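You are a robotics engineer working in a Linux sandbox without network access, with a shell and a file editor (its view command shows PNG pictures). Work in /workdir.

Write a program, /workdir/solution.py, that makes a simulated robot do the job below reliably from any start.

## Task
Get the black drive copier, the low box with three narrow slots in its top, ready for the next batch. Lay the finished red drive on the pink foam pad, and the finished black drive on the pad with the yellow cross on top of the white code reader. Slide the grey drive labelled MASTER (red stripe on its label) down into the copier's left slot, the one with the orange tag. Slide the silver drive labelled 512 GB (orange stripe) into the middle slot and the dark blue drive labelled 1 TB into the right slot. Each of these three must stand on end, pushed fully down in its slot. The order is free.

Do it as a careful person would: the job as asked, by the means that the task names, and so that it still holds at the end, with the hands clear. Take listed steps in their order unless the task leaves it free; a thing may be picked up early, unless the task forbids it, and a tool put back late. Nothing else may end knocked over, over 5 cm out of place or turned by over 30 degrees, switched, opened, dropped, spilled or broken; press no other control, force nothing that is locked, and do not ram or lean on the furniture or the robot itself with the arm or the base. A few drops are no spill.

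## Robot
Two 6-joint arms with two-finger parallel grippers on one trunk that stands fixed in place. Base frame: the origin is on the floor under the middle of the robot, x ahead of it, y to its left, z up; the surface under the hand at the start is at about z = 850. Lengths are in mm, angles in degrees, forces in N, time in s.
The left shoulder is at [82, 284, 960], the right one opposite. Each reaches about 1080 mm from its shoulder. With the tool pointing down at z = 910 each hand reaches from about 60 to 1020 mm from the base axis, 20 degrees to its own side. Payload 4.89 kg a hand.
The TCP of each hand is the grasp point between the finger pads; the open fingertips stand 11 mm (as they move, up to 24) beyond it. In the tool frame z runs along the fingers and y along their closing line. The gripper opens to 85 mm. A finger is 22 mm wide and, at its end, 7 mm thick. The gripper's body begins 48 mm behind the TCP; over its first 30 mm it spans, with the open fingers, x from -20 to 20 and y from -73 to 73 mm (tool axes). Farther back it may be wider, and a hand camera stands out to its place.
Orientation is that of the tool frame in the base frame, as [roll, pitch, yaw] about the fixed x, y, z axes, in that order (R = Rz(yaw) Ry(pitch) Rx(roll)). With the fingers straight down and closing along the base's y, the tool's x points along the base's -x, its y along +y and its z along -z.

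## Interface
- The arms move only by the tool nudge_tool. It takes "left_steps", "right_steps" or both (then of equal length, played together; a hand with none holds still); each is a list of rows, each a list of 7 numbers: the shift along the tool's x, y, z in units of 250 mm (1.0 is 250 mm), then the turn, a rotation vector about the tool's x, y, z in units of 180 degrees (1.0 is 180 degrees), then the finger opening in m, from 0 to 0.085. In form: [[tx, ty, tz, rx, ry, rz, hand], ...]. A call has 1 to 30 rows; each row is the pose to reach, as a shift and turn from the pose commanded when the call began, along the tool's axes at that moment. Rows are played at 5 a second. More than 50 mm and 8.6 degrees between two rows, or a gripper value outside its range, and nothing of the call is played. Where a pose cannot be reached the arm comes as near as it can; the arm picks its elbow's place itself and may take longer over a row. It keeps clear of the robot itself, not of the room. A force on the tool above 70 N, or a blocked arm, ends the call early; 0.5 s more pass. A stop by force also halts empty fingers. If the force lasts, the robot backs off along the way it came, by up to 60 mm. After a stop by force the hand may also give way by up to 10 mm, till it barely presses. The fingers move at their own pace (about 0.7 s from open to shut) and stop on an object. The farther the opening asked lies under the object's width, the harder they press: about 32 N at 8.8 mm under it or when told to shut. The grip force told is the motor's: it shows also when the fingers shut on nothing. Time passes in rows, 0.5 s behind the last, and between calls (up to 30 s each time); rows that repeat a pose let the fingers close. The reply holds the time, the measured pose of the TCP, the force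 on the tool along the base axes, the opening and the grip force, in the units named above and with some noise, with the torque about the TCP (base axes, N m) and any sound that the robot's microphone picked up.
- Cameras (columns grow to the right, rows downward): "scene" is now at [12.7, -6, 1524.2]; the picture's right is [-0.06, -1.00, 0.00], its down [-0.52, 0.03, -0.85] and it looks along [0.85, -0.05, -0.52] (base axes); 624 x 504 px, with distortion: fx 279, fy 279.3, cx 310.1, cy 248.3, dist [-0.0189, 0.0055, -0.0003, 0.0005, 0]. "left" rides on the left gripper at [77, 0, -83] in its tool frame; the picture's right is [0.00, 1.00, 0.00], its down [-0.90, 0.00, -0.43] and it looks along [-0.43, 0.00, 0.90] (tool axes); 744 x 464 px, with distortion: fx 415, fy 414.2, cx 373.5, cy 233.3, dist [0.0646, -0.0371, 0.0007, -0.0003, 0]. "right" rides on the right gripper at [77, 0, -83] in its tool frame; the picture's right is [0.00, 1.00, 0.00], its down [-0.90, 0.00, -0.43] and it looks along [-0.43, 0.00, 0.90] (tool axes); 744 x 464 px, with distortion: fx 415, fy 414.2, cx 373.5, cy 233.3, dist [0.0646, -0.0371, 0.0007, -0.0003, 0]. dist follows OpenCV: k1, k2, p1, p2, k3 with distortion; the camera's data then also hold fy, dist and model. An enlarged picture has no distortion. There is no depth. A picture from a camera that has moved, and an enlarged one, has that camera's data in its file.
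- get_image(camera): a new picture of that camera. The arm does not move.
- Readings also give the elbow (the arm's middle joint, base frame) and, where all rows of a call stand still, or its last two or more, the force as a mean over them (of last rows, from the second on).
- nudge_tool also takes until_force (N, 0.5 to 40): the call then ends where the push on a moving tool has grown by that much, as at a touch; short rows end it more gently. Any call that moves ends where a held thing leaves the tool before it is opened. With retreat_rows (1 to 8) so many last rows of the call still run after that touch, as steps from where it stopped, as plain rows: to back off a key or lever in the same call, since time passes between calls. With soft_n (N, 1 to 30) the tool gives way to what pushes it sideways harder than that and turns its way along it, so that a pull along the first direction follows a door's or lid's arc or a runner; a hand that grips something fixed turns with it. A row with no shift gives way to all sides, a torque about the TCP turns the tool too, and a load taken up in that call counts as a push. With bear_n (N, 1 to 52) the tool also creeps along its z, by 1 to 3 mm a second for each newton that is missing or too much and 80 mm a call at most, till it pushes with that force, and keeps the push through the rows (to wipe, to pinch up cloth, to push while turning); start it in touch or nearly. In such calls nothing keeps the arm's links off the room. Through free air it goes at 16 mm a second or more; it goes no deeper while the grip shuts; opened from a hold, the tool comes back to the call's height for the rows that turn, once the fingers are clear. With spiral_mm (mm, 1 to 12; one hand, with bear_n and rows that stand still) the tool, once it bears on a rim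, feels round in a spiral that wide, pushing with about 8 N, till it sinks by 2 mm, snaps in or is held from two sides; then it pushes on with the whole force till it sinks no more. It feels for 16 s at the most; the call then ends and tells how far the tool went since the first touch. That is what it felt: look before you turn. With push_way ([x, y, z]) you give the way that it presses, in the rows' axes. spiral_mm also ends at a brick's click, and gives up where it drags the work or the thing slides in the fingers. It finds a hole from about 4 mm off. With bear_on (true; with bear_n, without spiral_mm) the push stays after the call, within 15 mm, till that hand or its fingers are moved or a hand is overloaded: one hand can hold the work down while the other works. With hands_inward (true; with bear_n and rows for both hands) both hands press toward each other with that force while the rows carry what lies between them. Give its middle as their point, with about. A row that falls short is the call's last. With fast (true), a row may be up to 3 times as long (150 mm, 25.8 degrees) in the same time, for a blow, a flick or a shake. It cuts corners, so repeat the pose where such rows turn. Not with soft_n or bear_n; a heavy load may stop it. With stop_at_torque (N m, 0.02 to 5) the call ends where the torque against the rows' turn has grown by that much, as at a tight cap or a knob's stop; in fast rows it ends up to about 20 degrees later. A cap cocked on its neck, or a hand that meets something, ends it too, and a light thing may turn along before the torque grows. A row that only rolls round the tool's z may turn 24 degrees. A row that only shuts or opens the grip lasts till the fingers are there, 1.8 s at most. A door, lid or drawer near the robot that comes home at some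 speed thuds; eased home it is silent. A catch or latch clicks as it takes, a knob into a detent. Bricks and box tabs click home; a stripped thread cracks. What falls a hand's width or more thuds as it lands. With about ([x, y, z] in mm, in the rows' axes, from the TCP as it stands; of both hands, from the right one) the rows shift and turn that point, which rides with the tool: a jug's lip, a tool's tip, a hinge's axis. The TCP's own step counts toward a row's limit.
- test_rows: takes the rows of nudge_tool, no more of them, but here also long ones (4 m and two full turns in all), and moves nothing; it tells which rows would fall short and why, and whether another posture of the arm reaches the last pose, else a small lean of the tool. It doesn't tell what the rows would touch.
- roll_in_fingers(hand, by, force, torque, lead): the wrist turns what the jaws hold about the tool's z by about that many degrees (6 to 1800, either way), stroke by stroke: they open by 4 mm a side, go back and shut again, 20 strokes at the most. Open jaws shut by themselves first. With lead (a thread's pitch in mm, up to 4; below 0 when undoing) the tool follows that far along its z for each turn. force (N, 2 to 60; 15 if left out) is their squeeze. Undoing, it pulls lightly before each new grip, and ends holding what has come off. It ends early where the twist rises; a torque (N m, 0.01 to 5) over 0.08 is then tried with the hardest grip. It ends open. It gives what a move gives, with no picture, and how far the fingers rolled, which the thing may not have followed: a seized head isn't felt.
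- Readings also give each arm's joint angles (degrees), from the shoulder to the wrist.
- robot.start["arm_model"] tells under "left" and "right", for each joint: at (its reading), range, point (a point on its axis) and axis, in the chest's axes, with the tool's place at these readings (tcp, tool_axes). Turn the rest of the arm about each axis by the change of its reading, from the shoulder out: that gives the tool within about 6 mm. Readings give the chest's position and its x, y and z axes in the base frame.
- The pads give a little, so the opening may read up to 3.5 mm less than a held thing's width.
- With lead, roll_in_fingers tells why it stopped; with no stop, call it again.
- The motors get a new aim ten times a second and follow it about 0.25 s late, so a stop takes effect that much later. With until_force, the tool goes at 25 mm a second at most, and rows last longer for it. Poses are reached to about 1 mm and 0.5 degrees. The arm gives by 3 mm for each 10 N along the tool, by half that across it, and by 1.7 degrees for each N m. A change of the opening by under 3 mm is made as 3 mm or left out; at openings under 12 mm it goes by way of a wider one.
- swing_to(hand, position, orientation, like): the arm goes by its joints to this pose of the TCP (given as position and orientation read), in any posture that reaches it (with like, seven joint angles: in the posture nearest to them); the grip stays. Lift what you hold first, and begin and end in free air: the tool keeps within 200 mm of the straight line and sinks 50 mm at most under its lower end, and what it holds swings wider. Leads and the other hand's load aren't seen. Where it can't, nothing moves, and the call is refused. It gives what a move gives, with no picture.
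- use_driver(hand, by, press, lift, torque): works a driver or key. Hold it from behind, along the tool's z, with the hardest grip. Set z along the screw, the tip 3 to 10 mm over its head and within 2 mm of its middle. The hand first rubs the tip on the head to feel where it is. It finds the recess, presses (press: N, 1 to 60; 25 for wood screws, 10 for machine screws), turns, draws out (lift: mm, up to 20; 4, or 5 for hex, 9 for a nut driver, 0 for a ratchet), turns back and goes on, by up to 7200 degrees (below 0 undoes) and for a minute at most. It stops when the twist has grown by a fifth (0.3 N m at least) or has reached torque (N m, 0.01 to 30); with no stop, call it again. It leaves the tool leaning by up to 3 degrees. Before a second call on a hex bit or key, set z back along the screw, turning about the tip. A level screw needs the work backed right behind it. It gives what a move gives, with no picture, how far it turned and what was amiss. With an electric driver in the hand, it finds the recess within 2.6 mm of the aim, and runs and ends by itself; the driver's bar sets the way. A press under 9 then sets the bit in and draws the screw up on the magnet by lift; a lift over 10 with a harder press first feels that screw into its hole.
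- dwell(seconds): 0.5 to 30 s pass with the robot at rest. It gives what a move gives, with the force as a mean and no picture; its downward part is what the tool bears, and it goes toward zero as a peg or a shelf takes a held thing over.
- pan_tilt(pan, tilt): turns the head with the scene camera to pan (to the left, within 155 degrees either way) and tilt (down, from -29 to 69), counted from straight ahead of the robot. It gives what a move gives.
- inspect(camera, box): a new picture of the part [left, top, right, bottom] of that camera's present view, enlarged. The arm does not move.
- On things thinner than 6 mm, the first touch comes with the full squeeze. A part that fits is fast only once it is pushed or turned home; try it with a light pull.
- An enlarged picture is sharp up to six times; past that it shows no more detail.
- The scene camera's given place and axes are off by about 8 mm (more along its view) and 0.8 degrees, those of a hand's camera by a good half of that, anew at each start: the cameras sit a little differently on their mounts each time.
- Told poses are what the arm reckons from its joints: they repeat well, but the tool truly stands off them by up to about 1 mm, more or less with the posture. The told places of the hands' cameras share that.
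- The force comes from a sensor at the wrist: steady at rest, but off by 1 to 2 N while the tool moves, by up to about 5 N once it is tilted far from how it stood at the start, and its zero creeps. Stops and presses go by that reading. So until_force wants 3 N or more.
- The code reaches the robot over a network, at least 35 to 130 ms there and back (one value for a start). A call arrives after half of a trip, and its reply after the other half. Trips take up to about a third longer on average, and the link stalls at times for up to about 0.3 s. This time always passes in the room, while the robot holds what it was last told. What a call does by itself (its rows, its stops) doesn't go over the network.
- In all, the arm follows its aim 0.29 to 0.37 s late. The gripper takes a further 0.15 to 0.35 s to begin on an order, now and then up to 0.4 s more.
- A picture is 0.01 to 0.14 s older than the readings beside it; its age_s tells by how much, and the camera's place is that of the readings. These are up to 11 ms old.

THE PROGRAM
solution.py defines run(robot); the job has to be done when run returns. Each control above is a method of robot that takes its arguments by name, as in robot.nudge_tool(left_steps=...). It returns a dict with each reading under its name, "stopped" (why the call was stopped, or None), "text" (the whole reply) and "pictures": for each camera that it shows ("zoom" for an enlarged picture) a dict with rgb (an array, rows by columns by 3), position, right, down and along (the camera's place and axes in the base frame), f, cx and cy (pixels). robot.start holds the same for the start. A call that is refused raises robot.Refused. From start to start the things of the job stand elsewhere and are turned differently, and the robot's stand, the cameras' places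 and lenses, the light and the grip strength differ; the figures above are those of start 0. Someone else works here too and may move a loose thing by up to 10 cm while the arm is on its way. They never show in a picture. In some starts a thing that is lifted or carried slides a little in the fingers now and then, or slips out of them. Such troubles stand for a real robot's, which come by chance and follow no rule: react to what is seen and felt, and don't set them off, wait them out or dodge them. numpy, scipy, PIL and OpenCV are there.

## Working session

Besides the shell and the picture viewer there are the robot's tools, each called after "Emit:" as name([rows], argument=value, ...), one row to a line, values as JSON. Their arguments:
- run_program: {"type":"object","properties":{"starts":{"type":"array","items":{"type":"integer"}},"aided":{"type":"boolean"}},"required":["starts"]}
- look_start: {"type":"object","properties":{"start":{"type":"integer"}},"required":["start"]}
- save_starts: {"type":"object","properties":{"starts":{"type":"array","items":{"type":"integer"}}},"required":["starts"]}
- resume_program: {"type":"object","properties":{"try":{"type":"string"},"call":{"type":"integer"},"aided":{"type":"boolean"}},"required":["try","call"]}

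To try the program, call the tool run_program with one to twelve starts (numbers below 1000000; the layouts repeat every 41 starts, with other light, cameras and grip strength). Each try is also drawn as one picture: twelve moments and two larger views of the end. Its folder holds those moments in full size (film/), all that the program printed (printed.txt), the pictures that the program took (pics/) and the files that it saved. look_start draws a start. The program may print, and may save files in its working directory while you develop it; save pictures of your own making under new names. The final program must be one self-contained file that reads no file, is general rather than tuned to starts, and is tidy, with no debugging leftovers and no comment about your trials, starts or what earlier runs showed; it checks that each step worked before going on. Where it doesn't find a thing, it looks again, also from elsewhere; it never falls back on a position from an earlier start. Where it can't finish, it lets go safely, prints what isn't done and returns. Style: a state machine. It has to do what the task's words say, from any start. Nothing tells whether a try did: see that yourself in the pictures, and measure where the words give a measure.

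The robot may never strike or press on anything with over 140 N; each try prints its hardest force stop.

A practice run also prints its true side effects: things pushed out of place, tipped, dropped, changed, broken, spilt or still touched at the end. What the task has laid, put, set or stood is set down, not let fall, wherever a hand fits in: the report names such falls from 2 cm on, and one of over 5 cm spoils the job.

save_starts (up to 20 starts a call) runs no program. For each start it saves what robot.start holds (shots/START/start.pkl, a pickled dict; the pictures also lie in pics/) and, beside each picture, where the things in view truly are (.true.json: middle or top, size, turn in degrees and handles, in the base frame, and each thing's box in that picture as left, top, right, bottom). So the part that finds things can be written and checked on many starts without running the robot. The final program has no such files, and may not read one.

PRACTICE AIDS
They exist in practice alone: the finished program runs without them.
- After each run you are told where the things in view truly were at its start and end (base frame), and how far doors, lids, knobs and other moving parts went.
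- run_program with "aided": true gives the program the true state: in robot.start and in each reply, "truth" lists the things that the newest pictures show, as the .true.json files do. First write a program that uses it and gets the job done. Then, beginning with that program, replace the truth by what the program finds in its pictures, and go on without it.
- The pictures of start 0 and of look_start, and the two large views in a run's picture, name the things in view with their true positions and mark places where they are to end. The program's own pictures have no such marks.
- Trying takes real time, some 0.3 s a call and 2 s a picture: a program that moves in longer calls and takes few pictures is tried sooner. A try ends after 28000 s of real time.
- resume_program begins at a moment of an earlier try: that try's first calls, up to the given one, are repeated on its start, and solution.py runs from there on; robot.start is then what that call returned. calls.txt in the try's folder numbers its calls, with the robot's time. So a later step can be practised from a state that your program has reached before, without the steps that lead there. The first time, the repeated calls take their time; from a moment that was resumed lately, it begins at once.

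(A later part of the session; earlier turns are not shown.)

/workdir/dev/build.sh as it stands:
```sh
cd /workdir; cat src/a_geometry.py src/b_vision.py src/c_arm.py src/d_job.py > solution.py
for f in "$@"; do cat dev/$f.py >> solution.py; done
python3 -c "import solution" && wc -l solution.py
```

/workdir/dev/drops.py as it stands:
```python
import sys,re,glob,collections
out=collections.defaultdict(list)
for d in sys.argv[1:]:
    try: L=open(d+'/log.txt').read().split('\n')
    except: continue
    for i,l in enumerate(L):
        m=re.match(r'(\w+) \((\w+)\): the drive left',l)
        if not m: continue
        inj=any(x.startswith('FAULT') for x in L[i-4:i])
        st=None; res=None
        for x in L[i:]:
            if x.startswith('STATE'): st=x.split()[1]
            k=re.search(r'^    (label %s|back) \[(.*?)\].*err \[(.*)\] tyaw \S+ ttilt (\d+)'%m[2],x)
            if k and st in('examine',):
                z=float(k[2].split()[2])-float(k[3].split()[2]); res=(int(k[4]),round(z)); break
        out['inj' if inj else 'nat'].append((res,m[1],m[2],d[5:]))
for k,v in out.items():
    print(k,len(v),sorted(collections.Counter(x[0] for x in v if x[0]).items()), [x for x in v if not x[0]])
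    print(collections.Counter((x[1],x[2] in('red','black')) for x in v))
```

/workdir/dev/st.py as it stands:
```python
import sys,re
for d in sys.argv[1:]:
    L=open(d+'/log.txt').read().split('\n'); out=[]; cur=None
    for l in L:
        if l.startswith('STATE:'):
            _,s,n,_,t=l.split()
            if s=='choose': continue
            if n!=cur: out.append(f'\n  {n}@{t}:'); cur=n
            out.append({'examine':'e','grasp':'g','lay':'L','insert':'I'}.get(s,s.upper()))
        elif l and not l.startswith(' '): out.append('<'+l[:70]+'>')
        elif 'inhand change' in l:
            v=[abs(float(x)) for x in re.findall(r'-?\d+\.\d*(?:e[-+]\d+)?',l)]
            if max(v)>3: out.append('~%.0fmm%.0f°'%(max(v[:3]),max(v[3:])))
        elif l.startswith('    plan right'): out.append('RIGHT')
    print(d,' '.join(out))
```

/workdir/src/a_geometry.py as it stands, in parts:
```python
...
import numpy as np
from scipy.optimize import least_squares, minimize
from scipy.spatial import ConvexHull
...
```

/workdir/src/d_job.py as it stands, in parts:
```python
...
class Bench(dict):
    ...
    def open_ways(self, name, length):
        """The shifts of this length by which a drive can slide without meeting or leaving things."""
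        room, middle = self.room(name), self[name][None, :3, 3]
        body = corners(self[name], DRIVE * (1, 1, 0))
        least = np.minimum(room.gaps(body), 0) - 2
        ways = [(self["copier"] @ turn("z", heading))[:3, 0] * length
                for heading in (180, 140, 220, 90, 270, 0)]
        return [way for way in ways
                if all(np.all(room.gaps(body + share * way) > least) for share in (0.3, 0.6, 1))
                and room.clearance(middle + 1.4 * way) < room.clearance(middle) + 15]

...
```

```bash
cd /workdir && python3 dev/st.py runs/023_start2066 runs/023_start2067 runs/023_start2070 runs/023_start2071 runs/023_start2075 | cut -c1-220; python3 dev/drops.py runs/023_* | cut -c1-200 | head -30
```

```text
runs/023_start2066 
  None@0: SURVEY 
  red@31.1: e g L ~3mm0° 
  black@64.5: e g L 
  silver@95.0: e g L e g <GRASP (silver): the drive left the fingers> RECOVER SEARCH e g I ~6mm1° PRESS 
  blue@199.1: e g L <LAY (blue): the drive left the fingers> RECOVER SEARCH e g I PRESS 
  master@280.1: e g L e g I PRESS CHECK <All five drives are in place.>
runs/023_start2067 
  None@0: SURVEY 
  red@31.6: e g e g L ~6mm0° 
  black@73.8: e g L 
  silver@104.9: e g L ~6mm0° e g I PRESS 
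  blue@179.8: e g L e g I PRESS 
  master@252.5: e g L <LAY (master): the drive left the fingers> RECOVER SEARCH e g L ~6mm0° e g I <INSERT (master): the drive left the fingers> RECOVER SEARCH e g L e g I <INSERT (master): the drive left the fingers> RE
runs/023_start2070 
  None@0: SURVEY 
  red@31.3: e g L <LAY (red): the drive left the fingers> RECOVER SEARCH e g L 
  black@104.0: e g L 
  silver@134.2: e g L e g I <INSERT (silver): the drive left the fingers> RECOVER SEARCH e g L e g I ~6mm0° PRESS 
  blue@251.8: e g L e g I PRESS 
  master@317.5: e g L e g I <INSERT (master): the drive left the fingers> RECOVER SEARCH e g L e g I PRESS CHECK <All five drives are in place.>
runs/023_start2071 
  None@0: SURVEY 
  red@30.5: e g L <LAY (red): the drive left the fingers> RECOVER SEARCH e DRAG e g L 
  black@111.2: e g L 
  silver@141.7: e g L e g I PRESS 
  blue@212.8: e g L e g I PRESS 
  master@280.0: e g L e g I PRESS CHECK <All five drives are in place.>
runs/023_start2075 
  None@0: SURVEY 
  red@30.9: e g L 
  black@64.1: e g e g L 
  silver@102.7: e g L e g I <INSERT (silver): the drive left the fingers> RECOVER SEARCH e g I <INSERT (silver): the drive left the fingers> RECOVER SEARCH e g L e g I PRESS 
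  blue@263.6: e g L e g I PRESS 
  master@325.7: e g ~6mm0° L e g I PRESS CHECK <All five drives are in place.>
nat 11 [((0, 855), 5), ((0, 864), 2), ((0, 935), 2), ((5, 860), 2)] []
Counter({('INSERT', False): 6, ('LAY', False): 2, ('LAY', True): 2, ('GRASP', False): 1})
```

```bash
cd /workdir && awk '/LAY \(red\): the drive left/{f=1} f{print} /STATE: choose red/{if(f&&++c==4) exit}' runs/023_start2071/log.txt | cut -c1-210 | head -90; grep -n -B8 "LAY (red)" runs/023_start2071/log.txt | cut -c1-220
```

```text
LAY (red): the drive left the fingers
STATE: recover red t 48.1
 #29 t49.6 l n1 [721.3, 46.5, 1002.5] [180.0, -19.8, -95.9] F[-0.8, -0.3, -0.9] g85.3/0.0  
 #30 t51.1 l n4 [722.5, 61.3, 1044.9] [-179.9, -19.8, -95.9] F[-0.8, 0.1, -1.3] g85.3/0.2  
STATE: search red t 51.1
 #31 t54.9 l n15 [380.7, 462.4, 1199.5] [-179.9, -0.1, 179.9] F[0.0, -0.3, -0.2] g85.3/0.0  
 #32 inspect {'camera': 'scene', 'box': [199, 156, 383, 304]}
    label red [713.1  53.8 844. ] yaw -86.3 tilt 91.9 like 0.88 sup 0.93 err [ 31.1   0.8 -20. ] tyaw -101.0 ttilt 0
    label red [681.8  52.5 864.3] yaw -101.2 tilt 0.4 like 0.92 sup 1.00 err [-0.2 -0.5  0.3] tyaw -101.0 ttilt 0
    label red [768.9  56.9 792.3] yaw -99.7 tilt 85.1 like 0.78 sup 0.79 err [ 86.9   3.9 -71.7] tyaw -101.0 ttilt 0
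    label red [615.3  44.5 924.2] yaw -124.7 tilt 20.6 like 0.75 sup 0.90 err [-38.7  40.5  69.2] tyaw -40.0 ttilt 0
    label red [744.5  54.9 814.8] yaw -85.1 tilt 89.5 like 0.82 sup 0.93 err [ 62.5   1.9 -49.2] tyaw -101.0 ttilt 0
    label red [682.1  52.6 864.1] yaw -101.2 tilt 0.5 like 0.92 sup 0.95 err [ 0.1 -0.4  0.1] tyaw -101.0 ttilt 0
    label red [628.3  43.9 924.3] yaw -112.4 tilt 25.4 like 0.62 sup 0.88 err [-25.7  39.9  69.3] tyaw -40.0 ttilt 0
    label red [640.   47.2 919. ] yaw -74.3 tilt 75.0 like 0.62 sup 0.76 err [-42.   -5.8  55. ] tyaw -101.0 ttilt 0
 #33 inspect {'camera': 'scene', 'box': [238, 204, 342, 288]}
    label red [683.2  52.5 863. ] yaw -101.1 tilt 0.5 like 0.93 sup 1.00 err [ 1.2 -0.5 -1. ] tyaw -101.0 ttilt 0
    label red [693.6  53.1 862. ] yaw -87.3 tilt 93.3 like 0.90 sup 0.86 err [11.6  0.1 -2. ] tyaw -101.0 ttilt 0
    label red [683.2  52.5 863. ] yaw -101.1 tilt 0.5 like 0.93 sup 1.00 err [ 1.2 -0.5 -1. ] tyaw -101.0 ttilt 0
    label red [649.4  47.  893. ] yaw -120.8 tilt 17.2 like 0.77 sup 0.86 err [-32.6  -6.   29. ] tyaw -101.0 ttilt 0
    label red [719.  52. 838.] yaw -104.2 tilt 89.8 like 0.77 sup 0.86 err [ 37.  -1. -26.] tyaw -101.0 ttilt 0
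    label red [671.8  49.7 878.8] yaw -104.9 tilt 11.7 like 0.63 sup 0.81 err [-10.2  -3.3  14.8] tyaw -101.0 ttilt 0
    label red None
    label red [642.3  47.4 916.8] yaw -74.8 tilt 74.4 like 0.62 sup 0.62 err [-39.7  -5.6  52.8] tyaw -101.0 ttilt 0
STATE: choose red t 54.9
STATE: examine red t 54.9
 #34 t71.6 l n16 [708.1, 53.7, 961.9] [179.7, -0.1, 179.9] F[0.1, -0.1, -0.1] g85.3/0.0  
 #35 get_image {'camera': 'left'}
    label red [681.9  52.8 864.4] yaw -101.5 tilt 0.3 like 0.96 sup 1.00 err [-0.1 -0.2  0.4] tyaw -101.0 ttilt 0
STATE: drag red t 71.6
 #36 t74.3 l n3 [682.3, 52.6, 913.4] [-179.8, 0.4, -179.8] F[0.0, -0.1, -0.1] g0.0/22.3  
 #37 t76.9 l n12 [681.9, 52.7, 893.3] [-179.8, -0.1, -179.8] F[0.1, -0.2, 1.3] g0.0/21.4 {'until_force': 5} stopped in row 10 (left hand): touch
 #38 t79.6 l n10 [653.2, 55.4, 893.3] [-179.8, 0.1, -179.8] F[3.1, 0.7, 7.4] g0.0/27.9 {'until_force': 25} 
 #39 t80.9 l n3 [652.1, 55.6, 918.9] [-179.8, -0.2, -179.8] F[0.1, 0.1, -0.8] g0.0/21.6  
STATE: choose red t 80.9
STATE: examine red t 80.9
 #40 t82.4 l n4 [701.8, 56.0, 954.8] [-179.9, -15.0, 179.7] F[-0.8, -0.1, -0.4] g85.3/0.1  
 #41 get_image {'camera': 'left'}
    label red [652.2  55.7 864. ] yaw -101.5 tilt 1.6 like 0.97 sup 1.00 err [ 0.2 -0.3 -0. ] tyaw -101.0 ttilt 0
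    label silver None
    plan [-20.    0.   14.4  -0.  -20.   -0. ] 81 foam [ 0.   0.  17.2] yaw 0.0 tilt 0.0 cpu 1.3
STATE: grasp red t 82.4
 #42 t87.5 l n15 [655.5, 75.1, 913.0] [-178.5, -20.1, -102.0] F[-1.1, -0.1, -0.3] g81.2/0.1  
 #43 get_image {'camera': 'left'}
    label red [653.2  55.1 864.4] yaw -101.5 tilt 0.5 like 0.96 sup 1.00 err [ 1.2 -0.9  0.4] tyaw -101.0 ttilt 0
 #44 t89.0 l n2 [657.5, 75.0, 907.3] [-179.4, -19.9, -101.7] F[-1.0, 0.0, -0.5] g81.2/0.0  
 #45 t91.1 l n7 [656.9, 74.7, 877.9] [-179.4, -19.9, -101.7] F[-1.2, 0.2, -0.2] g81.2/0.1 {'until_force': 6} 
 #46 t92.6 l n1 [656.8, 74.8, 879.1] [-179.4, -20.0, -101.6] F[-1.5, 0.6, 0.2] g70.0/38.0  
 #47 t94.2 l n4 [657.0, 74.7, 897.2] [-179.4, -19.9, -101.7] F[-1.1, 0.0, -1.9] g70.0/38.4  
 #48 get_image {'camera': 'left'}
    find other [653.3  54.6 882.3] yaw -101.8 tilt 0.5 like 0.95 sup 1.00 err [ 0.3 -1.4  0.3] tyaw -102.0 ttilt 0
    inhand change [ 0.4  0.2 -0.2  0.   0.2 -0.2]
STATE: lay red t 94.2
 #49 t98.8 l n18 [636.1, 23.1, 920.8] [-179.5, -20.0, 127.9] F[0.7, 0.3, -0.8] g70.0/37.9  
 #50 t103.1 l n18 [613.6, -28.5, 945.1] [180.0, -20.0, -2.9] F[0.9, 0.4, -0.6] g70.0/37.7  
 #51 get_image {'camera': 'left'}
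    find other [634.2 -29.4 930.5] yaw -3.2 tilt 0.1 like 0.96 sup 1.00 err [ 1.2 -0.4  0.5] tyaw -3.0 ttilt 0
    inhand change [ 0.2 -0.   0.2  0.  -0.  -0. ]
    foam [ 632.  -103.9  862.5] yaw -3.9 tilt 0.0 err [ 2.   0.1 -0.5] tyaw None ttilt None
 #52 t105.2 l n5 [611.2, -103.5, 911.8] [-179.8, -20.3, -3.8] F[1.0, 0.0, -0.1] g70.0/37.9  
 #53 get_image {'camera': 'left'}
    find other [ 631.6 -104.6  897.3] yaw -4.1 tilt 0.3 like 0.96 sup 1.00 err [ 1.6 -0.6  0.3] tyaw -4.0 ttilt 0
    inhand change [-0.3  0.   0.   0.   0.1 -0. ]
 #54 t106.6 l n2 [612.1, -102.5, 903.0] [-179.9, -19.8, -3.8] F[0.6, 0.1, 0.3] g70.0/37.7  
 #55 t108.5 l n8 [611.8, -102.8, 894.9] [179.7, -20.1, -3.1] F[0.8, 0.4, 1.9] g70.0/37.7 {'until_force': 5} stopped in row 7 (left hand): touch
 #56 t109.7 l n1 [611.8, -102.8, 894.9] [179.7, -20.1, -3.1] F[0.8, 0.1, 0.2] g79.9/0.1  
 #57 t111.2 l n4 [595.7, -101.4, 936.4] [179.7, -20.1, -3.1] F[0.8, 0.1, -0.1] g79.9/0.0  
 #58 get_image {'camera': 'left'}
    label red [ 631.8 -103.6  880.1] yaw -3.4 tilt 0.6 like 0.97 sup 1.00 err [ 0.8 -0.6  0.1] tyaw -3.0 ttilt 0
STATE: choose red t 111.2
STATE: examine black t 111.2
 #59 t115.9 l n17 [699.0, -115.5, 986.2] [179.8, 5.6, 91.1] F[-0.3, -0.5, -0.5] g84.8/0.1  
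 #60 t119.8 l n16 [795.8, -127.5, 1033.7] [-179.9, 29.8, -179.8] F[1.4, 0.8, 0.3] g84.8/0.0  
 #61 get_image {'camera': 'left'}
    label black [ 824.5 -127.7  934.7] yaw -95.6 tilt 0.2 like 0.96 sup 1.00 err [ 0.5 -0.7 -0.3] tyaw -95.0 ttilt 0
    plan [-20.    0.   14.7 -68.9  -0.  166.3] 81 reader [-5.   0.   4.8] yaw -90.0 tilt 0.0 cpu 0.5
STATE: grasp black t 119.8
 #62 t124.2 l n16 [825.6, -107.7, 984.7] [179.4, 45.0, 83.8] F[-2.4, -0.1, -1.0] g80.8/0.0  
 #63 get_image {'camera': 'left'}
    label black [ 824.1 -127.6  934.5] yaw -95.5 tilt 0.4 like 0.92 sup 1.00 err [ 0.1 -0.6 -0.5] tyaw -95.0 ttilt 0
 #64 t125.8 l n2 [826.3, -107.0, 977.3] [-179.9, 45.0, 84.3] F[-2.0, 0.1, -0.6] g80.8/0.1  
 #65 t127.9 l n7 [826.2, -107.8, 948.8] [179.4, 44.9, 84.3] F[-2.2, 0.2, -1.1] g80.8/0.1 {'until_force': 6} 
 #66 t129.2 l n1 [826.3, -107.5, 950.5] [179.5, 45.0, 84.3] F[-2.1, 1.1, 2.1] g70.0/38.3  
 #67 t130.7 l n4 [826.1, -108.5, 967.2] [179.4, 44.9, 84.3] F[-2.1, 0.5, -2.2] g70.0/37.7  
 #68 get_image {'camera': 'left'}
    find other None
    find other None
    find other None
    find other None
    find other None
72- #24 t42.9 l n7 [835.3, -19.0, 949.2] [-179.8, -20.0, -95.6] F[-1.2, 0.0, -0.2] g81.2/0.1 {'until_force': 6} 
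73- #25 t44.4 l n1 [835.3, -19.0, 949.8] [-179.9, -19.5, -95.6] F[-1.5, 0.2, 1.5] g70.0/37.9  
74- #26 t45.9 l n4 [835.1, -18.6, 967.3] [-179.8, -19.5, -95.6] F[-1.1, 0.1, -1.8] g70.0/37.8  
75- #27 get_image {'camera': 'left'}
76-    find other [835.6 -18.6 952.4] yaw -95.6 tilt 0.4 like 0.74 sup 0.74 err [ 0.6 -0.6  0.4] tyaw -95.0 ttilt 0
77-    inhand change [ 0.1  0.4 -0.1  0.   0.2 -0. ]
78-STATE: lay red t 45.9
79- #28 t48.1 l n22 [721.2, 46.4, 1002.2] [-179.9, -19.8, -95.9] F[-1.1, -0.1, -1.1] g58.4/0.1  stopped in row 7 (left hand): the held thing left the tool; the commanded pose is now the measured one
80:LAY (red): the drive left the fingers
```

```bash
cd /workdir && python3 dev/st.py runs/022_start1036 | cut -c1-900; ls runs/022_start1036/film | tail -5; grep -n "STATE: \(drag\|examine\) black" runs/022_start1036/log.txt | head -8; grep "bench {" runs/022_start1036/log.txt | cut -c1-700
```

```text
runs/022_start1036 
  None@0: SURVEY 
  red@30.5: e g L <FAULT red 10 of 22> <LAY (red): the drive left the fingers> RECOVER SEARCH e g L e g L e g L 
  black@154.9: e g L <FAULT black 13 of 23> <LAY (black): the drive left the fingers> RECOVER SEARCH e DRAG e DRAG e DRAG e SEARCH e DRAG e DRAG e DRAG e DRAG e DRAG e g <GRASP (black): the fingers did not get the drive> RECOVER e g <GRASP (black): the fingers did not get the drive> RECOVER e g <GRASP (black): the fingers did not get the drive> RECOVER e g <GRASP (black): the fingers did not get the drive> RECOVER 
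  silver@430.0: e g L e g I <FAULT silver 14 of 19> <INSERT (silver): the drive left the fingers> RECOVER SEARCH e g I ~5mm2° PRESS 
  blue@530.8: e g L e g I <FAULT blue 5 of 21> <INSERT (blue): the drive left the fingers> RECOVER SEARCH e g L e g I PRESS 
  master@647.2: e g L e g I <FAULT master 12 of 19> <INSERT (master): the drive left the fingers> RECOVER SEARCH e g L <LAY (master): the drive left the fingers> RECOVER SEARCH e g e SEARCH e g I PRESS CHECK <Not in place: black>
07_351s.png
08_438s.png
09_547s.png
10_765s.png
11_817s.png
212:STATE: examine black t 154.9
257:STATE: examine black t 186.9
261:STATE: drag black t 205.2
267:STATE: examine black t 214.9
271:STATE: drag black t 218.6
277:STATE: examine black t 228.4
281:STATE: drag black t 232.1
287:STATE: examine black t 241.8
    bench {'copier': '[855.1  44.4 930. ] yaw -6.1 tilt 0.0', 'reader': '[ 644.1 -350.3  912. ] yaw -5.6 tilt 0.0', 'red': '[855.4  44.4 934.8] yaw -96.0 tilt 0.0', 'black': '[843.9 -65.  934.7] yaw -96.0 tilt 0.0', 'silver': '[641.2 200.4 854.7] yaw -58.6 tilt 0.0', 'blue': '[611.   64.6 854.8] yaw -173.5 tilt 0.0', 'master': '[643.7 329.8 854.8] yaw -164.3 tilt 0.0', 'foam': '[651.9 -39.9 862.5] yaw -3.8 tilt 0.0'}
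```

```bash
cd /workdir && sed -n 257,420p runs/022_start1036/log.txt | grep -v "^STATE: choose" | cut -c1-170 | grep -E "STATE|label black|back|get_image|until|plan" | awk 'NR<=22 || (NR>60 && NR<90)'
```

```text
STATE: examine black t 186.9
 #104 get_image {'camera': 'left'}
    label black [ 684.2 -198.8  884.9] yaw 20.9 tilt 90.3 like 0.96 sup 1.00 err [ 0.2  0.2 -0.1] tyaw 21.0 ttilt 90
STATE: drag black t 205.2
 #106 t210.9 l n17 [688.1, -203.3, 944.3] [-179.3, 0.3, -180.0] F[0.4, 1.2, 0.9] g0.0/17.4 {'until_force': 5} stopped in row 4 (left hand): touch
 #107 t213.6 l n10 [659.9, -199.8, 943.4] [-179.8, 0.3, -179.9] F[5.0, 1.9, 7.6] g0.0/17.2 {'until_force': 25} 
STATE: examine black t 214.9
 #110 get_image {'camera': 'left'}
    label black [ 668.4 -206.7  884.7] yaw 21.1 tilt 90.1 like 0.96 sup 1.00 err [ 0.4  0.3 -0.3] tyaw 21.0 ttilt 90
STATE: drag black t 218.6
 #112 t224.4 l n17 [669.5, -212.8, 944.1] [-179.6, 0.4, 179.9] F[-0.1, 0.9, 3.0] g0.0/21.7 {'until_force': 5} stopped in row 4 (left hand): touch
 #113 t227.1 l n10 [641.5, -208.2, 943.8] [179.9, 0.4, -179.9] F[4.9, 2.4, 9.7] g0.0/21.7 {'until_force': 25} 
STATE: examine black t 228.4
 #116 get_image {'camera': 'left'}
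    label black [ 668.8 -208.   884.7] yaw 21.7 tilt 90.1 like 0.96 sup 1.00 err [-0.2  1.  -0.3] tyaw 22.0 ttilt 90
STATE: drag black t 232.1
 #118 t237.8 l n17 [668.6, -214.3, 944.2] [-179.7, 0.1, 179.9] F[0.1, 0.7, 0.2] g0.0/21.9 {'until_force': 5} stopped in row 4 (left hand): touch
 #119 t240.5 l n10 [647.8, -191.8, 940.1] [179.7, 0.1, 179.9] F[0.3, 0.8, -0.6] g0.0/22.5 {'until_force': 25} 
STATE: examine black t 241.8
 #122 get_image {'camera': 'left'}
    label black None
    label black [ 676.  -192.3  869.4] yaw 17.8 tilt 91.8 like 0.78 sup 0.62 err [-2.   8.7 14.4] tyaw 4.0 ttilt 0
    label black [ 727.2 -214.2  813.1] yaw 1.2 tilt 14.6 like 0.78 sup 0.86 err [ 49.2 -13.2 -41.9] tyaw 4.0 ttilt 0
    label black None
    label black None
    label black [ 654.3 -194.9  872.3] yaw 7.5 tilt 8.7 like 0.81 sup 0.88 err [-23.7   6.1  17.3] tyaw 4.0 ttilt 0
    label black None
    label black None
    label black [ 679.  -200.9  853.4] yaw 4.4 tilt 0.2 like 0.95 sup 1.00 err [ 1.   0.1 -1.6] tyaw 4.0 ttilt 0
    label black [ 677.6 -201.2  862.4] yaw 87.1 tilt 94.8 like 0.93 sup 0.88 err [-0.4 -0.2  7.4] tyaw 4.0 ttilt 0
    label black [ 677.  -201.   862.9] yaw 87.3 tilt 94.7 like 0.93 sup 0.88 err [-1.  -0.   7.9] tyaw 4.0 ttilt 0
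    label black [ 679.2 -201.   853.3] yaw 4.4 tilt 0.2 like 0.95 sup 1.00 err [ 1.2  0.  -1.7] tyaw 4.0 ttilt 0
    label black [ 709.4 -205.7  836.5] yaw -2.1 tilt 16.8 like 0.83 sup 0.98 err [ 31.4  -4.7 -18.5] tyaw 4.0 ttilt 0
    label black [ 712.5 -211.9  821.3] yaw 3.7 tilt 8.7 like 0.85 sup 0.79 err [ 34.5 -10.9 -33.7] tyaw 4.0 ttilt 0
    label black [ 647.1 -193.3  877.5] yaw 8.2 tilt 11.0 like 0.76 sup 0.98 err [-30.9   7.7  22.5] tyaw 4.0 ttilt 0
    label black [ 687.1 -202.1  850.8] yaw 55.8 tilt 70.1 like 0.71 sup 0.67 err [ 9.1 -1.1 -4.2] tyaw 4.0 ttilt 0
STATE: examine black t 256.9
 #129 get_image {'camera': 'left'}
    label black [ 678.  -200.7  854.9] yaw 4.2 tilt 0.1 like 0.94 sup 1.00 err [ 0.   0.3 -0.1] tyaw 4.0 ttilt 0
STATE: drag black t 298.8
 #131 t306.2 l n12 [677.9, -200.5, 883.2] [179.8, 0.2, 90.0] F[0.2, -0.2, 1.3] g0.0/21.4 {'until_force': 5} stopped in row 11 (left hand): touch
 #132 t308.9 l n10 [650.7, -197.2, 883.2] [179.5, 0.0, 90.1] F[3.9, 0.0, 6.0] g0.0/21.6 {'until_force': 25} 
STATE: examine black t 310.2
 #135 get_image {'camera': 'left'}
    label black [ 669.8 -198.4  855.2] yaw 5.8 tilt 0.1 like 0.94 sup 1.00 err [-0.2  0.6  0.2] tyaw 6.0 ttilt 0
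STATE: drag black t 314.5
 #137 t320.9 l n12 [664.4, -193.6, 884.6] [179.8, 40.1, 134.8] F[3.1, 0.5, 2.1] g0.0/14.5 {'until_force': 5} stopped in row 10 (left hand): touch
 #138 t323.6 l n10 [694.3, -197.1, 884.9] [179.8, 40.2, 134.8] F[-0.8, 0.8, 7.7] g0.0/17.3 {'until_force': 25} 
STATE: examine black t 324.9
 #141 get_image {'camera': 'left'}
    label black [ 700.  -202.   855.2] yaw 5.7 tilt 0.1 like 0.94 sup 1.00 err [-0.  -0.   0.2] tyaw 6.0 ttilt 0
```

```bash
cd /workdir && cp -r src src_v5 && sed -i 's/from scipy.optimize import least_squares, minimize/from scipy.optimize import least_squares/' src/a_geometry.py && sh dev/build.sh && awk 'length>100{print FILENAME":"FNR": "length}' src/*.py; python3 -m pyflakes solution.py 2>&1 | head; python3 - <<'E'
import ast,re,collections
s=open('/workdir/solution.py').read(); t=ast.parse(s)
names=set()
for n in ast.walk(t):
    if isinstance(n,(ast.FunctionDef,ast.ClassDef)): names.add(n.name)
for n in t.body:
    if isinstance(n,ast.Assign):
        for x in ast.walk(n.targets[0]):
            if isinstance(x,ast.Name): names.add(x.id)
    if isinstance(n,(ast.Import,ast.ImportFrom)):
        for a in n.names: names.add(a.asname or a.name)
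for n in ast.walk(t):
    if isinstance(n,ast.Attribute) and isinstance(n.ctx,ast.Store): names.add(n.attr)
print([n for n in names if len(re.findall(r'\b'+n+r'\b',s))<2])
# unused locals
for f in ast.walk(t):
    if isinstance(f,ast.FunctionDef):
        st={x.id for x in ast.walk(f) if isinstance(x,ast.Name) and isinstance(x.ctx,ast.Store)}|{a.arg for a in f.args.args}
        ld={x.id for x in ast.walk(f) if isinstance(x,ast.Name) and isinstance(x.ctx,ast.Load)}
        u=st-ld-{'_'}
        if u: print(f.name,u)
E
```

```text
1486 solution.py
src/d_job.py:105: 101
python3.13: No module named pyflakes
[]
```

```bash
cd /workdir && python3 - <<'E'
p='src/d_job.py'; s=open(p).read()
old='"""The shifts of this length by which a drive can slide without meeting or leaving things."""'
new='"""Shifts of this length by which a drive slides without meeting things or falling."""'
assert old in s
open(p,'w').write(s.replace(old,new))
E
sh dev/build.sh tail
```

```text
1554 solution.py
```

Emit:
run_program(starts=[2054,2055,2056,2057,2058,2059,2060,2061,2062,2063,2064,2065], aided=true)

```text
start 2054: the program ran to its end; ended at 320 s after 189 calls; force stops 0; side effects: none; picture: runs/024_start2054/film.png
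truly, at the start (base frame, mm): solid-state drive middle [792.0, 143.0, 935.0], turned -84.0 degrees; antistatic foam pad middle [609.0, 19.0, 863.0]; solid-state drive middle [803.0, 34.0, 935.0], turned -84.0 degrees; code reader pad top [660.0, -287.0, 912.0], turned -84.0 degrees; solid-state drive middle [582.0, 363.0, 855.0], turned 25.0 degrees; drive copier source slot top [781.0, 253.0, 890.0], turned -84.0 degrees; solid-state drive middle [530.0, 248.0, 855.0], turned 4.0 degrees; solid-state drive middle [597.0, 139.0, 855.0], turned 6.0 degrees; desiccator door middle [763.0, 566.0, 1114.0], turned to 0.0 degrees (shut 0.0, open 105.0); solvent dispenser middle [683.0, 374.0, 894.0], turned -84.0 degrees; desiccator nitrogen valve middle [745.0, 431.0, 900.0], turned to -0.0 degrees (shut 0.0, open 90.0); pen middle [644.0, -83.0, 855.0], turned 2.0 degrees; cleanroom wiper middle [565.0, 507.0, 853.0], its own corners [[504.0, 552.0, 851.0], [503.0, 546.0, 851.0], [508.0, 545.0, 852.0], [514.0, 549.0, 854.0]], 30% lying open; drive copier power switch middle [710.0, -11.0, 885.0], turned to 7.0 degrees (shut -7.0, open 7.0); drive copier stop button middle [704.0, 61.0, 896.0], slid to -0.0 (shut 0.0, open 2.0); antistatic brush middle [687.0, 531.0, 857.0], turned -81.0 degrees
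truly, at the end (base frame, mm): solid-state drive middle [609.0, 20.0, 880.0], turned 8.0 degrees; antistatic foam pad middle [609.0, 19.0, 863.0]; solid-state drive middle [658.0, -284.0, 917.0], turned -84.0 degrees; code reader pad top [660.0, -287.0, 912.0], turned -84.0 degrees; solid-state drive middle [781.0, 253.0, 940.0], turned 5.0 degrees; drive copier source slot top [781.0, 253.0, 890.0], turned -84.0 degrees; solid-state drive middle [793.0, 143.0, 940.0], turned -175.0 degrees; drive copier middle slot top [792.0, 143.0, 890.0], turned -84.0 degrees; solid-state drive middle [804.0, 34.0, 940.0], turned 8.0 degrees; cleanroom wiper middle [565.0, 507.0, 853.0], its own corners [[504.0, 552.0, 851.0], [503.0, 546.0, 851.0], [508.0, 545.0, 852.0], [514.0, 549.0, 854.0]], 30% lying open; code reader scan button middle [588.0, -327.0, 886.0], slid to -0.0 (shut 0.0, open 2.0); desiccator door middle [763.0, 566.0, 1114.0], turned to 0.0 degrees (shut 0.0, open 105.0); memory card middle [518.0, 618.0, 852.0], turned -74.0 degrees; flash drive middle [574.0, 614.0, 855.0], turned -92.0 degrees; solvent dispenser middle [683.0, 374.0, 894.0], turned -84.0 degrees
truly, parts that move: desiccator door turns from 0 (shut) to 105 (open) degrees: 0 at the start, 0 to 0 on the way, 0 at the end; desiccator nitrogen valve turns from 0 (shut) to 90 (open) degrees: -0 at the start, -0 to -0 on the way, -0 at the end; drive copier power switch turns from -7 (shut) to 7 (open) degrees: 7 at the start, 7 to 7 on the way, 7 at the end; drive copier stop button slides from 0 (shut) to 2 (open) mm: -0 at the start, -0 to -0 on the way, -0 at the end; drive copier start button slides from 0 (shut) to 2 (open) mm: -0 at the start, -0 to -0 on the way, -0 at the end; code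 reader scan button slides from 0 (shut) to 2 (open) mm: -0 at the start, -0 to -0 on the way, -0 at the end; drive copier mode dial turns from -60 (shut) to 60 (open) degrees: -60 at the start, -60 to -60 on the way, -60 at the end; desiccator power switch turns from -7 (shut) to 7 (open) degrees: 7 at the start, 7 to 7 on the way, 7 at the end
All five drives are in place.

start 2055: the program ran to its end; ended at 314 s after 194 calls; force stops 0; side effects: none; picture: runs/024_start2055/film.png
truly, at the start (base frame, mm): solid-state drive middle [802.0, 116.0, 935.0], turned -90.0 degrees; antistatic foam pad middle [606.0, 12.0, 863.0]; solid-state drive middle [801.0, 6.0, 935.0], turned -90.0 degrees; code reader pad top [623.0, -298.0, 912.0], turned -90.0 degrees; solid-state drive middle [565.0, 345.0, 855.0], turned 95.0 degrees; solid-state drive middle [608.0, 237.0, 855.0], turned -1.0 degrees; solid-state drive middle [553.0, 111.0, 855.0], turned -76.0 degrees; drive copier mode dial middle [698.0, 150.0, 891.0], turned to -60.0 degrees (shut -60.0, open 60.0); solvent dispenser middle [719.0, 356.0, 894.0], turned -90.0 degrees; drive copier start button middle [706.0, 85.0, 896.0], slid to -0.0 (shut 0.0, open 2.0); code reader scan button middle [547.0, -329.0, 886.0], slid to -0.0 (shut 0.0, open 2.0); cleanroom wiper middle [616.0, 502.0, 853.0], its own corners [[560.0, 553.0, 851.0], [558.0, 548.0, 851.0], [563.0, 546.0, 852.0], [570.0, 550.0, 854.0]], 30% lying open; pen middle [630.0, -93.0, 855.0], turned -4.0 degrees; desiccator nitrogen valve middle [786.0, 407.0, 900.0], turned to -0.0 degrees (shut 0.0, open 90.0); drive copier power switch middle [703.0, -29.0, 885.0], turned to 7.0 degrees (shut -7.0, open 7.0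); desiccator door middle [819.0, 539.0, 1114.0], turned to 0.0 degrees (shut 0.0, open 105.0)
truly, at the end (base frame, mm): solid-state drive middle [606.0, 13.0, 880.0], turned 2.0 degrees; antistatic foam pad middle [606.0, 11.0, 863.0]; solid-state drive middle [624.0, -296.0, 917.0], turned -91.0 degrees; code reader pad top [623.0, -298.0, 912.0], turned -90.0 degrees; solid-state drive middle [803.0, 225.0, 940.0], turned -83.0 degrees; drive copier source slot top [803.0, 226.0, 890.0], turned -90.0 degrees; solid-state drive middle [803.0, 115.0, 940.0], turned 180.0 degrees; drive copier middle slot top [802.0, 116.0, 890.0], turned -90.0 degrees; solid-state drive middle [800.0, 6.0, 940.0], turned -89.0 degrees; code reader scan button middle [547.0, -329.0, 886.0], slid to -0.0 (shut 0.0, open 2.0); cleanroom wiper middle [616.0, 502.0, 853.0], its own corners [[560.0, 553.0, 851.0], [558.0, 548.0, 851.0], [563.0, 546.0, 852.0], [570.0, 550.0, 854.0]], 30% lying open; memory card middle [581.0, 618.0, 852.0], turned -80.0 degrees
truly, parts that move: drive copier mode dial turns from -60 (shut) to 60 (open) degrees: -60 at the start, -60 to -60 on the way, -60 at the end; drive copier start button slides from 0 (shut) to 2 (open) mm: -0 at the start, -0 to -0 on the way, -0 at the end; code reader scan button slides from 0 (shut) to 2 (open) mm: -0 at the start, -0 to -0 on the way, -0 at the end; desiccator nitrogen valve turns from 0 (shut) to 90 (open) degrees: -0 at the start, -0 to -0 on the way, -0 at the end; drive copier power switch turns from -7 (shut) to 7 (open) degrees: 7 at the start, 7 to 7 on the way, 7 at the end; desiccator door turns from 0 (shut) to 105 (open) degrees: 0 at the start, 0 to 0 on the way, 0 at the end; drive copier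 stop button slides from 0 (shut) to 2 (open) mm: -0 at the start, -0 to -0 on the way, -0 at the end; desiccator power switch turns from -7 (shut) to 7 (open) degrees: 7 at the start, 7 to 7 on the way, 7 at the end
All five drives are in place.

start 2056: the program ran to its end; ended at 294 s after 189 calls; force stops 0; side effects: none; picture: runs/024_start2056/film.png
truly, at the start (base frame, mm): solid-state drive middle [857.0, 25.0, 935.0], turned -92.0 degrees; antistatic foam pad middle [658.0, -73.0, 863.0]; solid-state drive middle [853.0, -85.0, 935.0], turned -92.0 degrees; code reader pad top [667.0, -383.0, 912.0], turned -92.0 degrees; solid-state drive middle [654.0, 307.0, 855.0], turned 167.0 degrees; solid-state drive middle [676.0, 185.0, 855.0], turned 79.0 degrees; solid-state drive middle [598.0, 49.0, 855.0], turned 48.0 degrees; pen middle [679.0, -179.0, 855.0], turned -6.0 degrees; drive copier power switch middle [753.0, -117.0, 885.0], turned to 7.0 degrees (shut -7.0, open 7.0); drive copier stop button middle [758.0, -44.0, 896.0], slid to -0.0 (shut 0.0, open 2.0); code reader scan button middle [590.0, -413.0, 886.0], slid to -0.0 (shut 0.0, open 2.0); drive copier start button middle [760.0, -3.0, 896.0], slid to -0.0 (shut 0.0, open 2.0); solvent dispenser middle [780.0, 268.0, 894.0], turned -92.0 degrees; drive copier mode dial middle [754.0, 62.0, 891.0], turned to -60.0 degrees (shut -60.0, open 60.0); cleanroom wiper middle [681.0, 416.0, 853.0], its own corners [[626.0, 469.0, 851.0], [624.0, 464.0, 851.0], [629.0, 462.0, 852.0], [636.0, 465.0, 854.0]], 30% lying open; desiccator door middle [885.0, 448.0, 1114.0], turned to 0.0 degrees (shut 0.0, open 105.0)
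truly, at the end (base frame, mm): solid-state drive middle [659.0, -72.0, 880.0], turned 0.0 degrees; antistatic foam pad middle [658.0, -73.0, 863.0]; solid-state drive middle [666.0, -380.0, 917.0], turned -92.0 degrees; code reader pad top [667.0, -383.0, 912.0], turned -92.0 degrees; solid-state drive middle [861.0, 137.0, 940.0], turned 8.0 degrees; drive copier source slot top [860.0, 135.0, 890.0], turned -92.0 degrees; solid-state drive middle [857.0, 26.0, 940.0], turned 178.0 degrees; drive copier middle slot top [857.0, 25.0, 890.0], turned -92.0 degrees; solid-state drive middle [851.0, -84.0, 940.0], turned 179.0 degrees; code reader scan button middle [590.0, -413.0, 886.0], slid to -0.0 (shut 0.0, open 2.0); memory card middle [649.0, 533.0, 852.0], turned -82.0 degrees
truly, parts that move: drive copier power switch turns from -7 (shut) to 7 (open) degrees: 7 at the start, 7 to 7 on the way, 7 at the end; drive copier stop button slides from 0 (shut) to 2 (open) mm: -0 at the start, -0 to -0 on the way, -0 at the end; code reader scan button slides from 0 (shut) to 2 (open) mm: -0 at the start, -0 to -0 on the way, -0 at the end; drive copier start button slides from 0 (shut) to 2 (open) mm: -0 at the start, -0 to -0 on the way, -0 at the end; drive copier mode dial turns from -60 (shut) to 60 (open) degrees: -60 at the start, -60 to -60 on the way, -60 at the end; desiccator door turns from 0 (shut) to 105 (open) degrees: 0 at the start, 0 to 0 on the way, 0 at the end; desiccator nitrogen valve turns from 0 (shut) to 90 (open) degrees: -0 at the start, -0 to -0 on the way, -0 at the end; desiccator power switch turns from -7 (shut) to 7 (open) degrees: 7 at the start, 7 to 7 on the way, 7 at the end
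All five drives are in place.

start 2057: the program ran to its end; ended at 299 s after 188 calls; force stops 0; side effects: none; picture: runs/024_start2057/film.png
truly, at the start (base frame, mm): solid-state drive middle [803.0, 17.0, 935.0], turned -93.0 degrees; antistatic foam pad middle [603.0, -78.0, 863.0]; solid-state drive middle [797.0, -92.0, 935.0], turned -93.0 degrees; code reader pad top [608.0, -389.0, 912.0], turned -93.0 degrees; solid-state drive middle [557.0, 254.0, 855.0], turned -85.0 degrees; solid-state drive middle [613.0, 147.0, 855.0], turned -4.0 degrees; solid-state drive middle [546.0, 51.0, 855.0], turned 160.0 degrees; pen middle [623.0, -184.0, 855.0], turned -7.0 degrees; code reader scan button middle [531.0, -417.0, 886.0], slid to -0.0 (shut 0.0, open 2.0); drive copier power switch middle [698.0, -123.0, 885.0], turned to 7.0 degrees (shut -7.0, open 7.0); drive copier stop button middle [703.0, -51.0, 896.0], slid to -0.0 (shut 0.0, open 2.0); drive copier start button middle [705.0, -9.0, 896.0], slid to -0.0 (shut 0.0, open 2.0); solvent dispenser middle [729.0, 261.0, 894.0], turned -93.0 degrees; desiccator door middle [836.0, 440.0, 1114.0], turned to 0.0 degrees (shut 0.0, open 105.0); drive copier mode dial middle [700.0, 56.0, 891.0], turned to -60.0 degrees (shut -60.0, open 60.0); cleanroom wiper middle [632.0, 411.0, 853.0], its own corners [[578.0, 464.0, 851.0], [576.0, 458.0, 851.0], [580.0, 457.0, 852.0], [587.0, 460.0, 854.0]], 30% lying open
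truly, at the end (base frame, mm): solid-state drive middle [603.0, -78.0, 880.0], turned -1.0 degrees; antistatic foam pad middle [603.0, -78.0, 863.0]; solid-state drive middle [609.0, -388.0, 917.0], turned -93.0 degrees; code reader pad top [608.0, -389.0, 912.0], turned -93.0 degrees; solid-state drive middle [808.0, 127.0, 940.0], turned -97.0 degrees; drive copier source slot top [808.0, 127.0, 890.0], turned -93.0 degrees; solid-state drive middle [803.0, 18.0, 940.0], turned -179.0 degrees; drive copier middle slot top [803.0, 17.0, 890.0], turned -93.0 degrees; solid-state drive middle [798.0, -93.0, 940.0], turned -4.0 degrees; code reader scan button middle [531.0, -417.0, 886.0], slid to -0.0 (shut 0.0, open 2.0); memory card middle [601.0, 528.0, 852.0], turned -83.0 degrees; cleanroom wiper middle [632.0, 411.0, 853.0], its own corners [[578.0, 464.0, 851.0], [576.0, 458.0, 851.0], [580.0, 457.0, 852.0], [587.0, 460.0, 854.0]], 30% lying open; flash drive middle [656.0, 515.0, 855.0], turned -101.0 degrees; flash module middle [601.0, 628.0, 851.0], turned -88.0 degrees
truly, parts that move: code reader scan button slides from 0 (shut) to 2 (open) mm: -0 at the start, -0 to -0 on the way, -0 at the end; drive copier power switch turns from -7 (shut) to 7 (open) degrees: 7 at the start, 7 to 7 on the way, 7 at the end; drive copier stop button slides from 0 (shut) to 2 (open) mm: -0 at the start, -0 to -0 on the way, -0 at the end; drive copier start button slides from 0 (shut) to 2 (open) mm: -0 at the start, -0 to -0 on the way, -0 at the end; desiccator door turns from 0 (shut) to 105 (open) degrees: 0 at the start, 0 to 0 on the way, 0 at the end; drive copier mode dial turns from -60 (shut) to 60 (open) degrees: -60 at the start, -60 to -60 on the way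, -60 at the end; desiccator nitrogen valve turns from 0 (shut) to 90 (open) degrees: -0 at the start, -0 to -0 on the way, -0 at the end; test bench cards drawer slides from 0 (shut) to 380 (open) mm: 0 at the start, 0 to 0 on the way, 0 at the end
All five drives are in place.

start 2058: the program ran to its end; ended at 308 s after 188 calls; force stops 0; side effects: none; picture: runs/024_start2058/film.png
truly, at the start (base frame, mm): solid-state drive middle [817.0, 178.0, 935.0], turned -85.0 degrees; antistatic foam pad middle [632.0, 56.0, 863.0]; solid-state drive middle [826.0, 68.0, 935.0], turned -85.0 degrees; code reader pad top [679.0, -251.0, 912.0], turned -85.0 degrees; solid-state drive middle [606.0, 415.0, 855.0], turned 90.0 degrees; solid-state drive middle [612.0, 280.0, 855.0], turned 4.0 degrees; solid-state drive middle [585.0, 160.0, 855.0], turned 25.0 degrees; desiccator door middle [793.0, 600.0, 1114.0], turned to 0.0 degrees (shut 0.0, open 105.0); solvent dispenser middle [711.0, 409.0, 894.0], turned -85.0 degrees; cleanroom wiper middle [595.0, 544.0, 853.0], its own corners [[534.0, 590.0, 851.0], [533.0, 584.0, 851.0], [538.0, 583.0, 852.0], [544.0, 587.0, 854.0]], 30% lying open; desiccator nitrogen valve middle [773.0, 466.0, 900.0], turned to -0.0 degrees (shut 0.0, open 90.0); antistatic brush middle [717.0, 566.0, 857.0], turned -82.0 degrees; pen middle [666.0, -47.0, 855.0], turned 1.0 degrees; flash drive middle [605.0, 651.0, 855.0], turned -93.0 degrees; memory card middle [549.0, 656.0, 852.0], turned -75.0 degrees; desiccator power switch middle [799.0, 572.0, 896.0], turned to 7.0 degrees (shut -7.0, open 7.0)
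truly, at the end (base frame, mm): solid-state drive middle [632.0, 57.0, 880.0], turned 7.0 degrees; antistatic foam pad middle [632.0, 56.0, 863.0]; solid-state drive middle [677.0, -250.0, 917.0], turned 5.0 degrees; code reader pad top [679.0, -251.0, 912.0], turned -85.0 degrees; solid-state drive middle [807.0, 287.0, 940.0], turned -176.0 degrees; drive copier source slot top [807.0, 287.0, 890.0], turned -85.0 degrees; solid-state drive middle [816.0, 178.0, 940.0], turned 1.0 degrees; drive copier middle slot top [817.0, 178.0, 890.0], turned -85.0 degrees; solid-state drive middle [827.0, 68.0, 940.0], turned 5.0 degrees; cleanroom wiper middle [595.0, 544.0, 853.0], its own corners [[534.0, 590.0, 851.0], [533.0, 584.0, 851.0], [538.0, 583.0, 852.0], [544.0, 587.0, 854.0]], 30% lying open; code reader scan button middle [606.0, -290.0, 886.0], slid to -0.0 (shut 0.0, open 2.0); memory card middle [549.0, 656.0, 852.0], turned -75.0 degrees; desiccator door middle [793.0, 600.0, 1114.0], turned to 0.0 degrees (shut 0.0, open 105.0)
truly, parts that move: desiccator door turns from 0 (shut) to 105 (open) degrees: 0 at the start, 0 to 0 on the way, 0 at the end; desiccator nitrogen valve turns from 0 (shut) to 90 (open) degrees: -0 at the start, -0 to -0 on the way, -0 at the end; desiccator power switch turns from -7 (shut) to 7 (open) degrees: 7 at the start, 7 to 7 on the way, 7 at the end; code reader scan button slides from 0 (shut) to 2 (open) mm: -0 at the start, -0 to -0 on the way, -0 at the end; drive copier power switch turns from -7 (shut) to 7 (open) degrees: 7 at the start, 7 to 7 on the way, 7 at the end; drive copier stop button slides from 0 (shut) to 2 (open) mm: -0 at the start, -0 to -0 on the way, -0 at the end; drive copier start button slides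 from 0 (shut) to 2 (open) mm: -0 at the start, -0 to -0 on the way, -0 at the end; drive copier mode dial turns from -60 (shut) to 60 (open) degrees: -60 at the start, -60 to -60 on the way, -60 at the end
All five drives are in place.

start 2059: the program ran to its end; ended at 601 s after 313 calls; force stops 0; side effects: none; picture: runs/024_start2059/film.png
truly, at the start (base frame, mm): solid-state drive middle [809.0, 132.0, 935.0], turned -85.0 degrees; antistatic foam pad middle [625.0, 10.0, 863.0]; solid-state drive middle [819.0, 23.0, 935.0], turned -85.0 degrees; code reader pad top [673.0, -297.0, 912.0], turned -85.0 degrees; solid-state drive middle [542.0, 361.0, 855.0], turned 153.0 degrees; drive copier source slot top [800.0, 242.0, 890.0], turned -85.0 degrees; solid-state drive middle [549.0, 240.0, 855.0], turned -167.0 degrees; solid-state drive middle [618.0, 97.0, 855.0], turned 6.0 degrees; solvent dispenser middle [703.0, 364.0, 894.0], turned -85.0 degrees; desiccator nitrogen valve middle [765.0, 421.0, 900.0], turned to -0.0 degrees (shut 0.0, open 90.0); desiccator door middle [784.0, 555.0, 1114.0], turned to 0.0 degrees (shut 0.0, open 105.0); pen middle [659.0, -92.0, 855.0], turned 1.0 degrees; drive copier mode dial middle [703.0, 156.0, 891.0], turned to -60.0 degrees (shut -60.0, open 60.0); code reader scan button middle [600.0, -336.0, 886.0], slid to -0.0 (shut 0.0, open 2.0); drive copier power switch middle [725.0, -22.0, 885.0], turned to 7.0 degrees (shut -7.0, open 7.0); cleanroom wiper middle [587.0, 498.0, 853.0], its own corners [[525.0, 544.0, 851.0], [524.0, 538.0, 851.0], [529.0, 537.0, 852.0], [535.0, 541.0, 854.0]], 30% lying open
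truly, at the end (base frame, mm): solid-state drive middle [624.0, 9.0, 880.0], turned 8.0 degrees; antistatic foam pad middle [625.0, 10.0, 863.0]; solid-state drive middle [673.0, -296.0, 917.0], turned 5.0 degrees; code reader pad top [673.0, -297.0, 912.0], turned -85.0 degrees; solid-state drive middle [799.0, 241.0, 940.0], turned 6.0 degrees; drive copier source slot top [800.0, 242.0, 890.0], turned -85.0 degrees; solid-state drive middle [809.0, 132.0, 940.0], turned 6.0 degrees; drive copier middle slot top [809.0, 132.0, 890.0], turned -85.0 degrees; solid-state drive middle [819.0, 23.0, 940.0], turned -179.0 degrees; code reader scan button middle [600.0, -336.0, 886.0], slid to -0.0 (shut 0.0, open 2.0); cleanroom wiper middle [587.0, 498.0, 853.0], its own corners [[525.0, 544.0, 851.0], [524.0, 538.0, 851.0], [529.0, 537.0, 852.0], [535.0, 541.0, 854.0]], 30% lying open; memory card middle [540.0, 610.0, 852.0], turned -75.0 degrees; desiccator door middle [784.0, 555.0, 1114.0], turned to 0.0 degrees (shut 0.0, open 105.0); flash drive middle [596.0, 605.0, 855.0], turned -93.0 degrees
truly, parts that move: desiccator nitrogen valve turns from 0 (shut) to 90 (open) degrees: -0 at the start, -0 to -0 on the way, -0 at the end; desiccator door turns from 0 (shut) to 105 (open) degrees: 0 at the start, 0 to 0 on the way, 0 at the end; drive copier mode dial turns from -60 (shut) to 60 (open) degrees: -60 at the start, -60 to -60 on the way, -60 at the end; code reader scan button slides from 0 (shut) to 2 (open) mm: -0 at the start, -0 to -0 on the way, -0 at the end; drive copier power switch turns from -7 (shut) to 7 (open) degrees: 7 at the start, 7 to 7 on the way, 7 at the end; drive copier stop button slides from 0 (shut) to 2 (open) mm: -0 at the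 start, -0 to -0 on the way, -0 at the end; drive copier start button slides from 0 (shut) to 2 (open) mm: -0 at the start, -0 to -0 on the way, -0 at the end; desiccator power switch turns from -7 (shut) to 7 (open) degrees: 7 at the start, 7 to 7 on the way, 7 at the end
LAY (red): the drive left the fingers
GRASP (red): the drive left the fingers
LAY (black): the drive left the fingers
INSERT (silver): the drive left the fingers
LAY (blue): the drive left the fingers
INSERT (master): the drive left the fingers
LAY (master): the drive left the fingers
All five drives are in place.

start 2060: the program ran to its end; ended at 292 s after 188 calls; force stops 0; side effects: none; picture: runs/024_start2060/film.png
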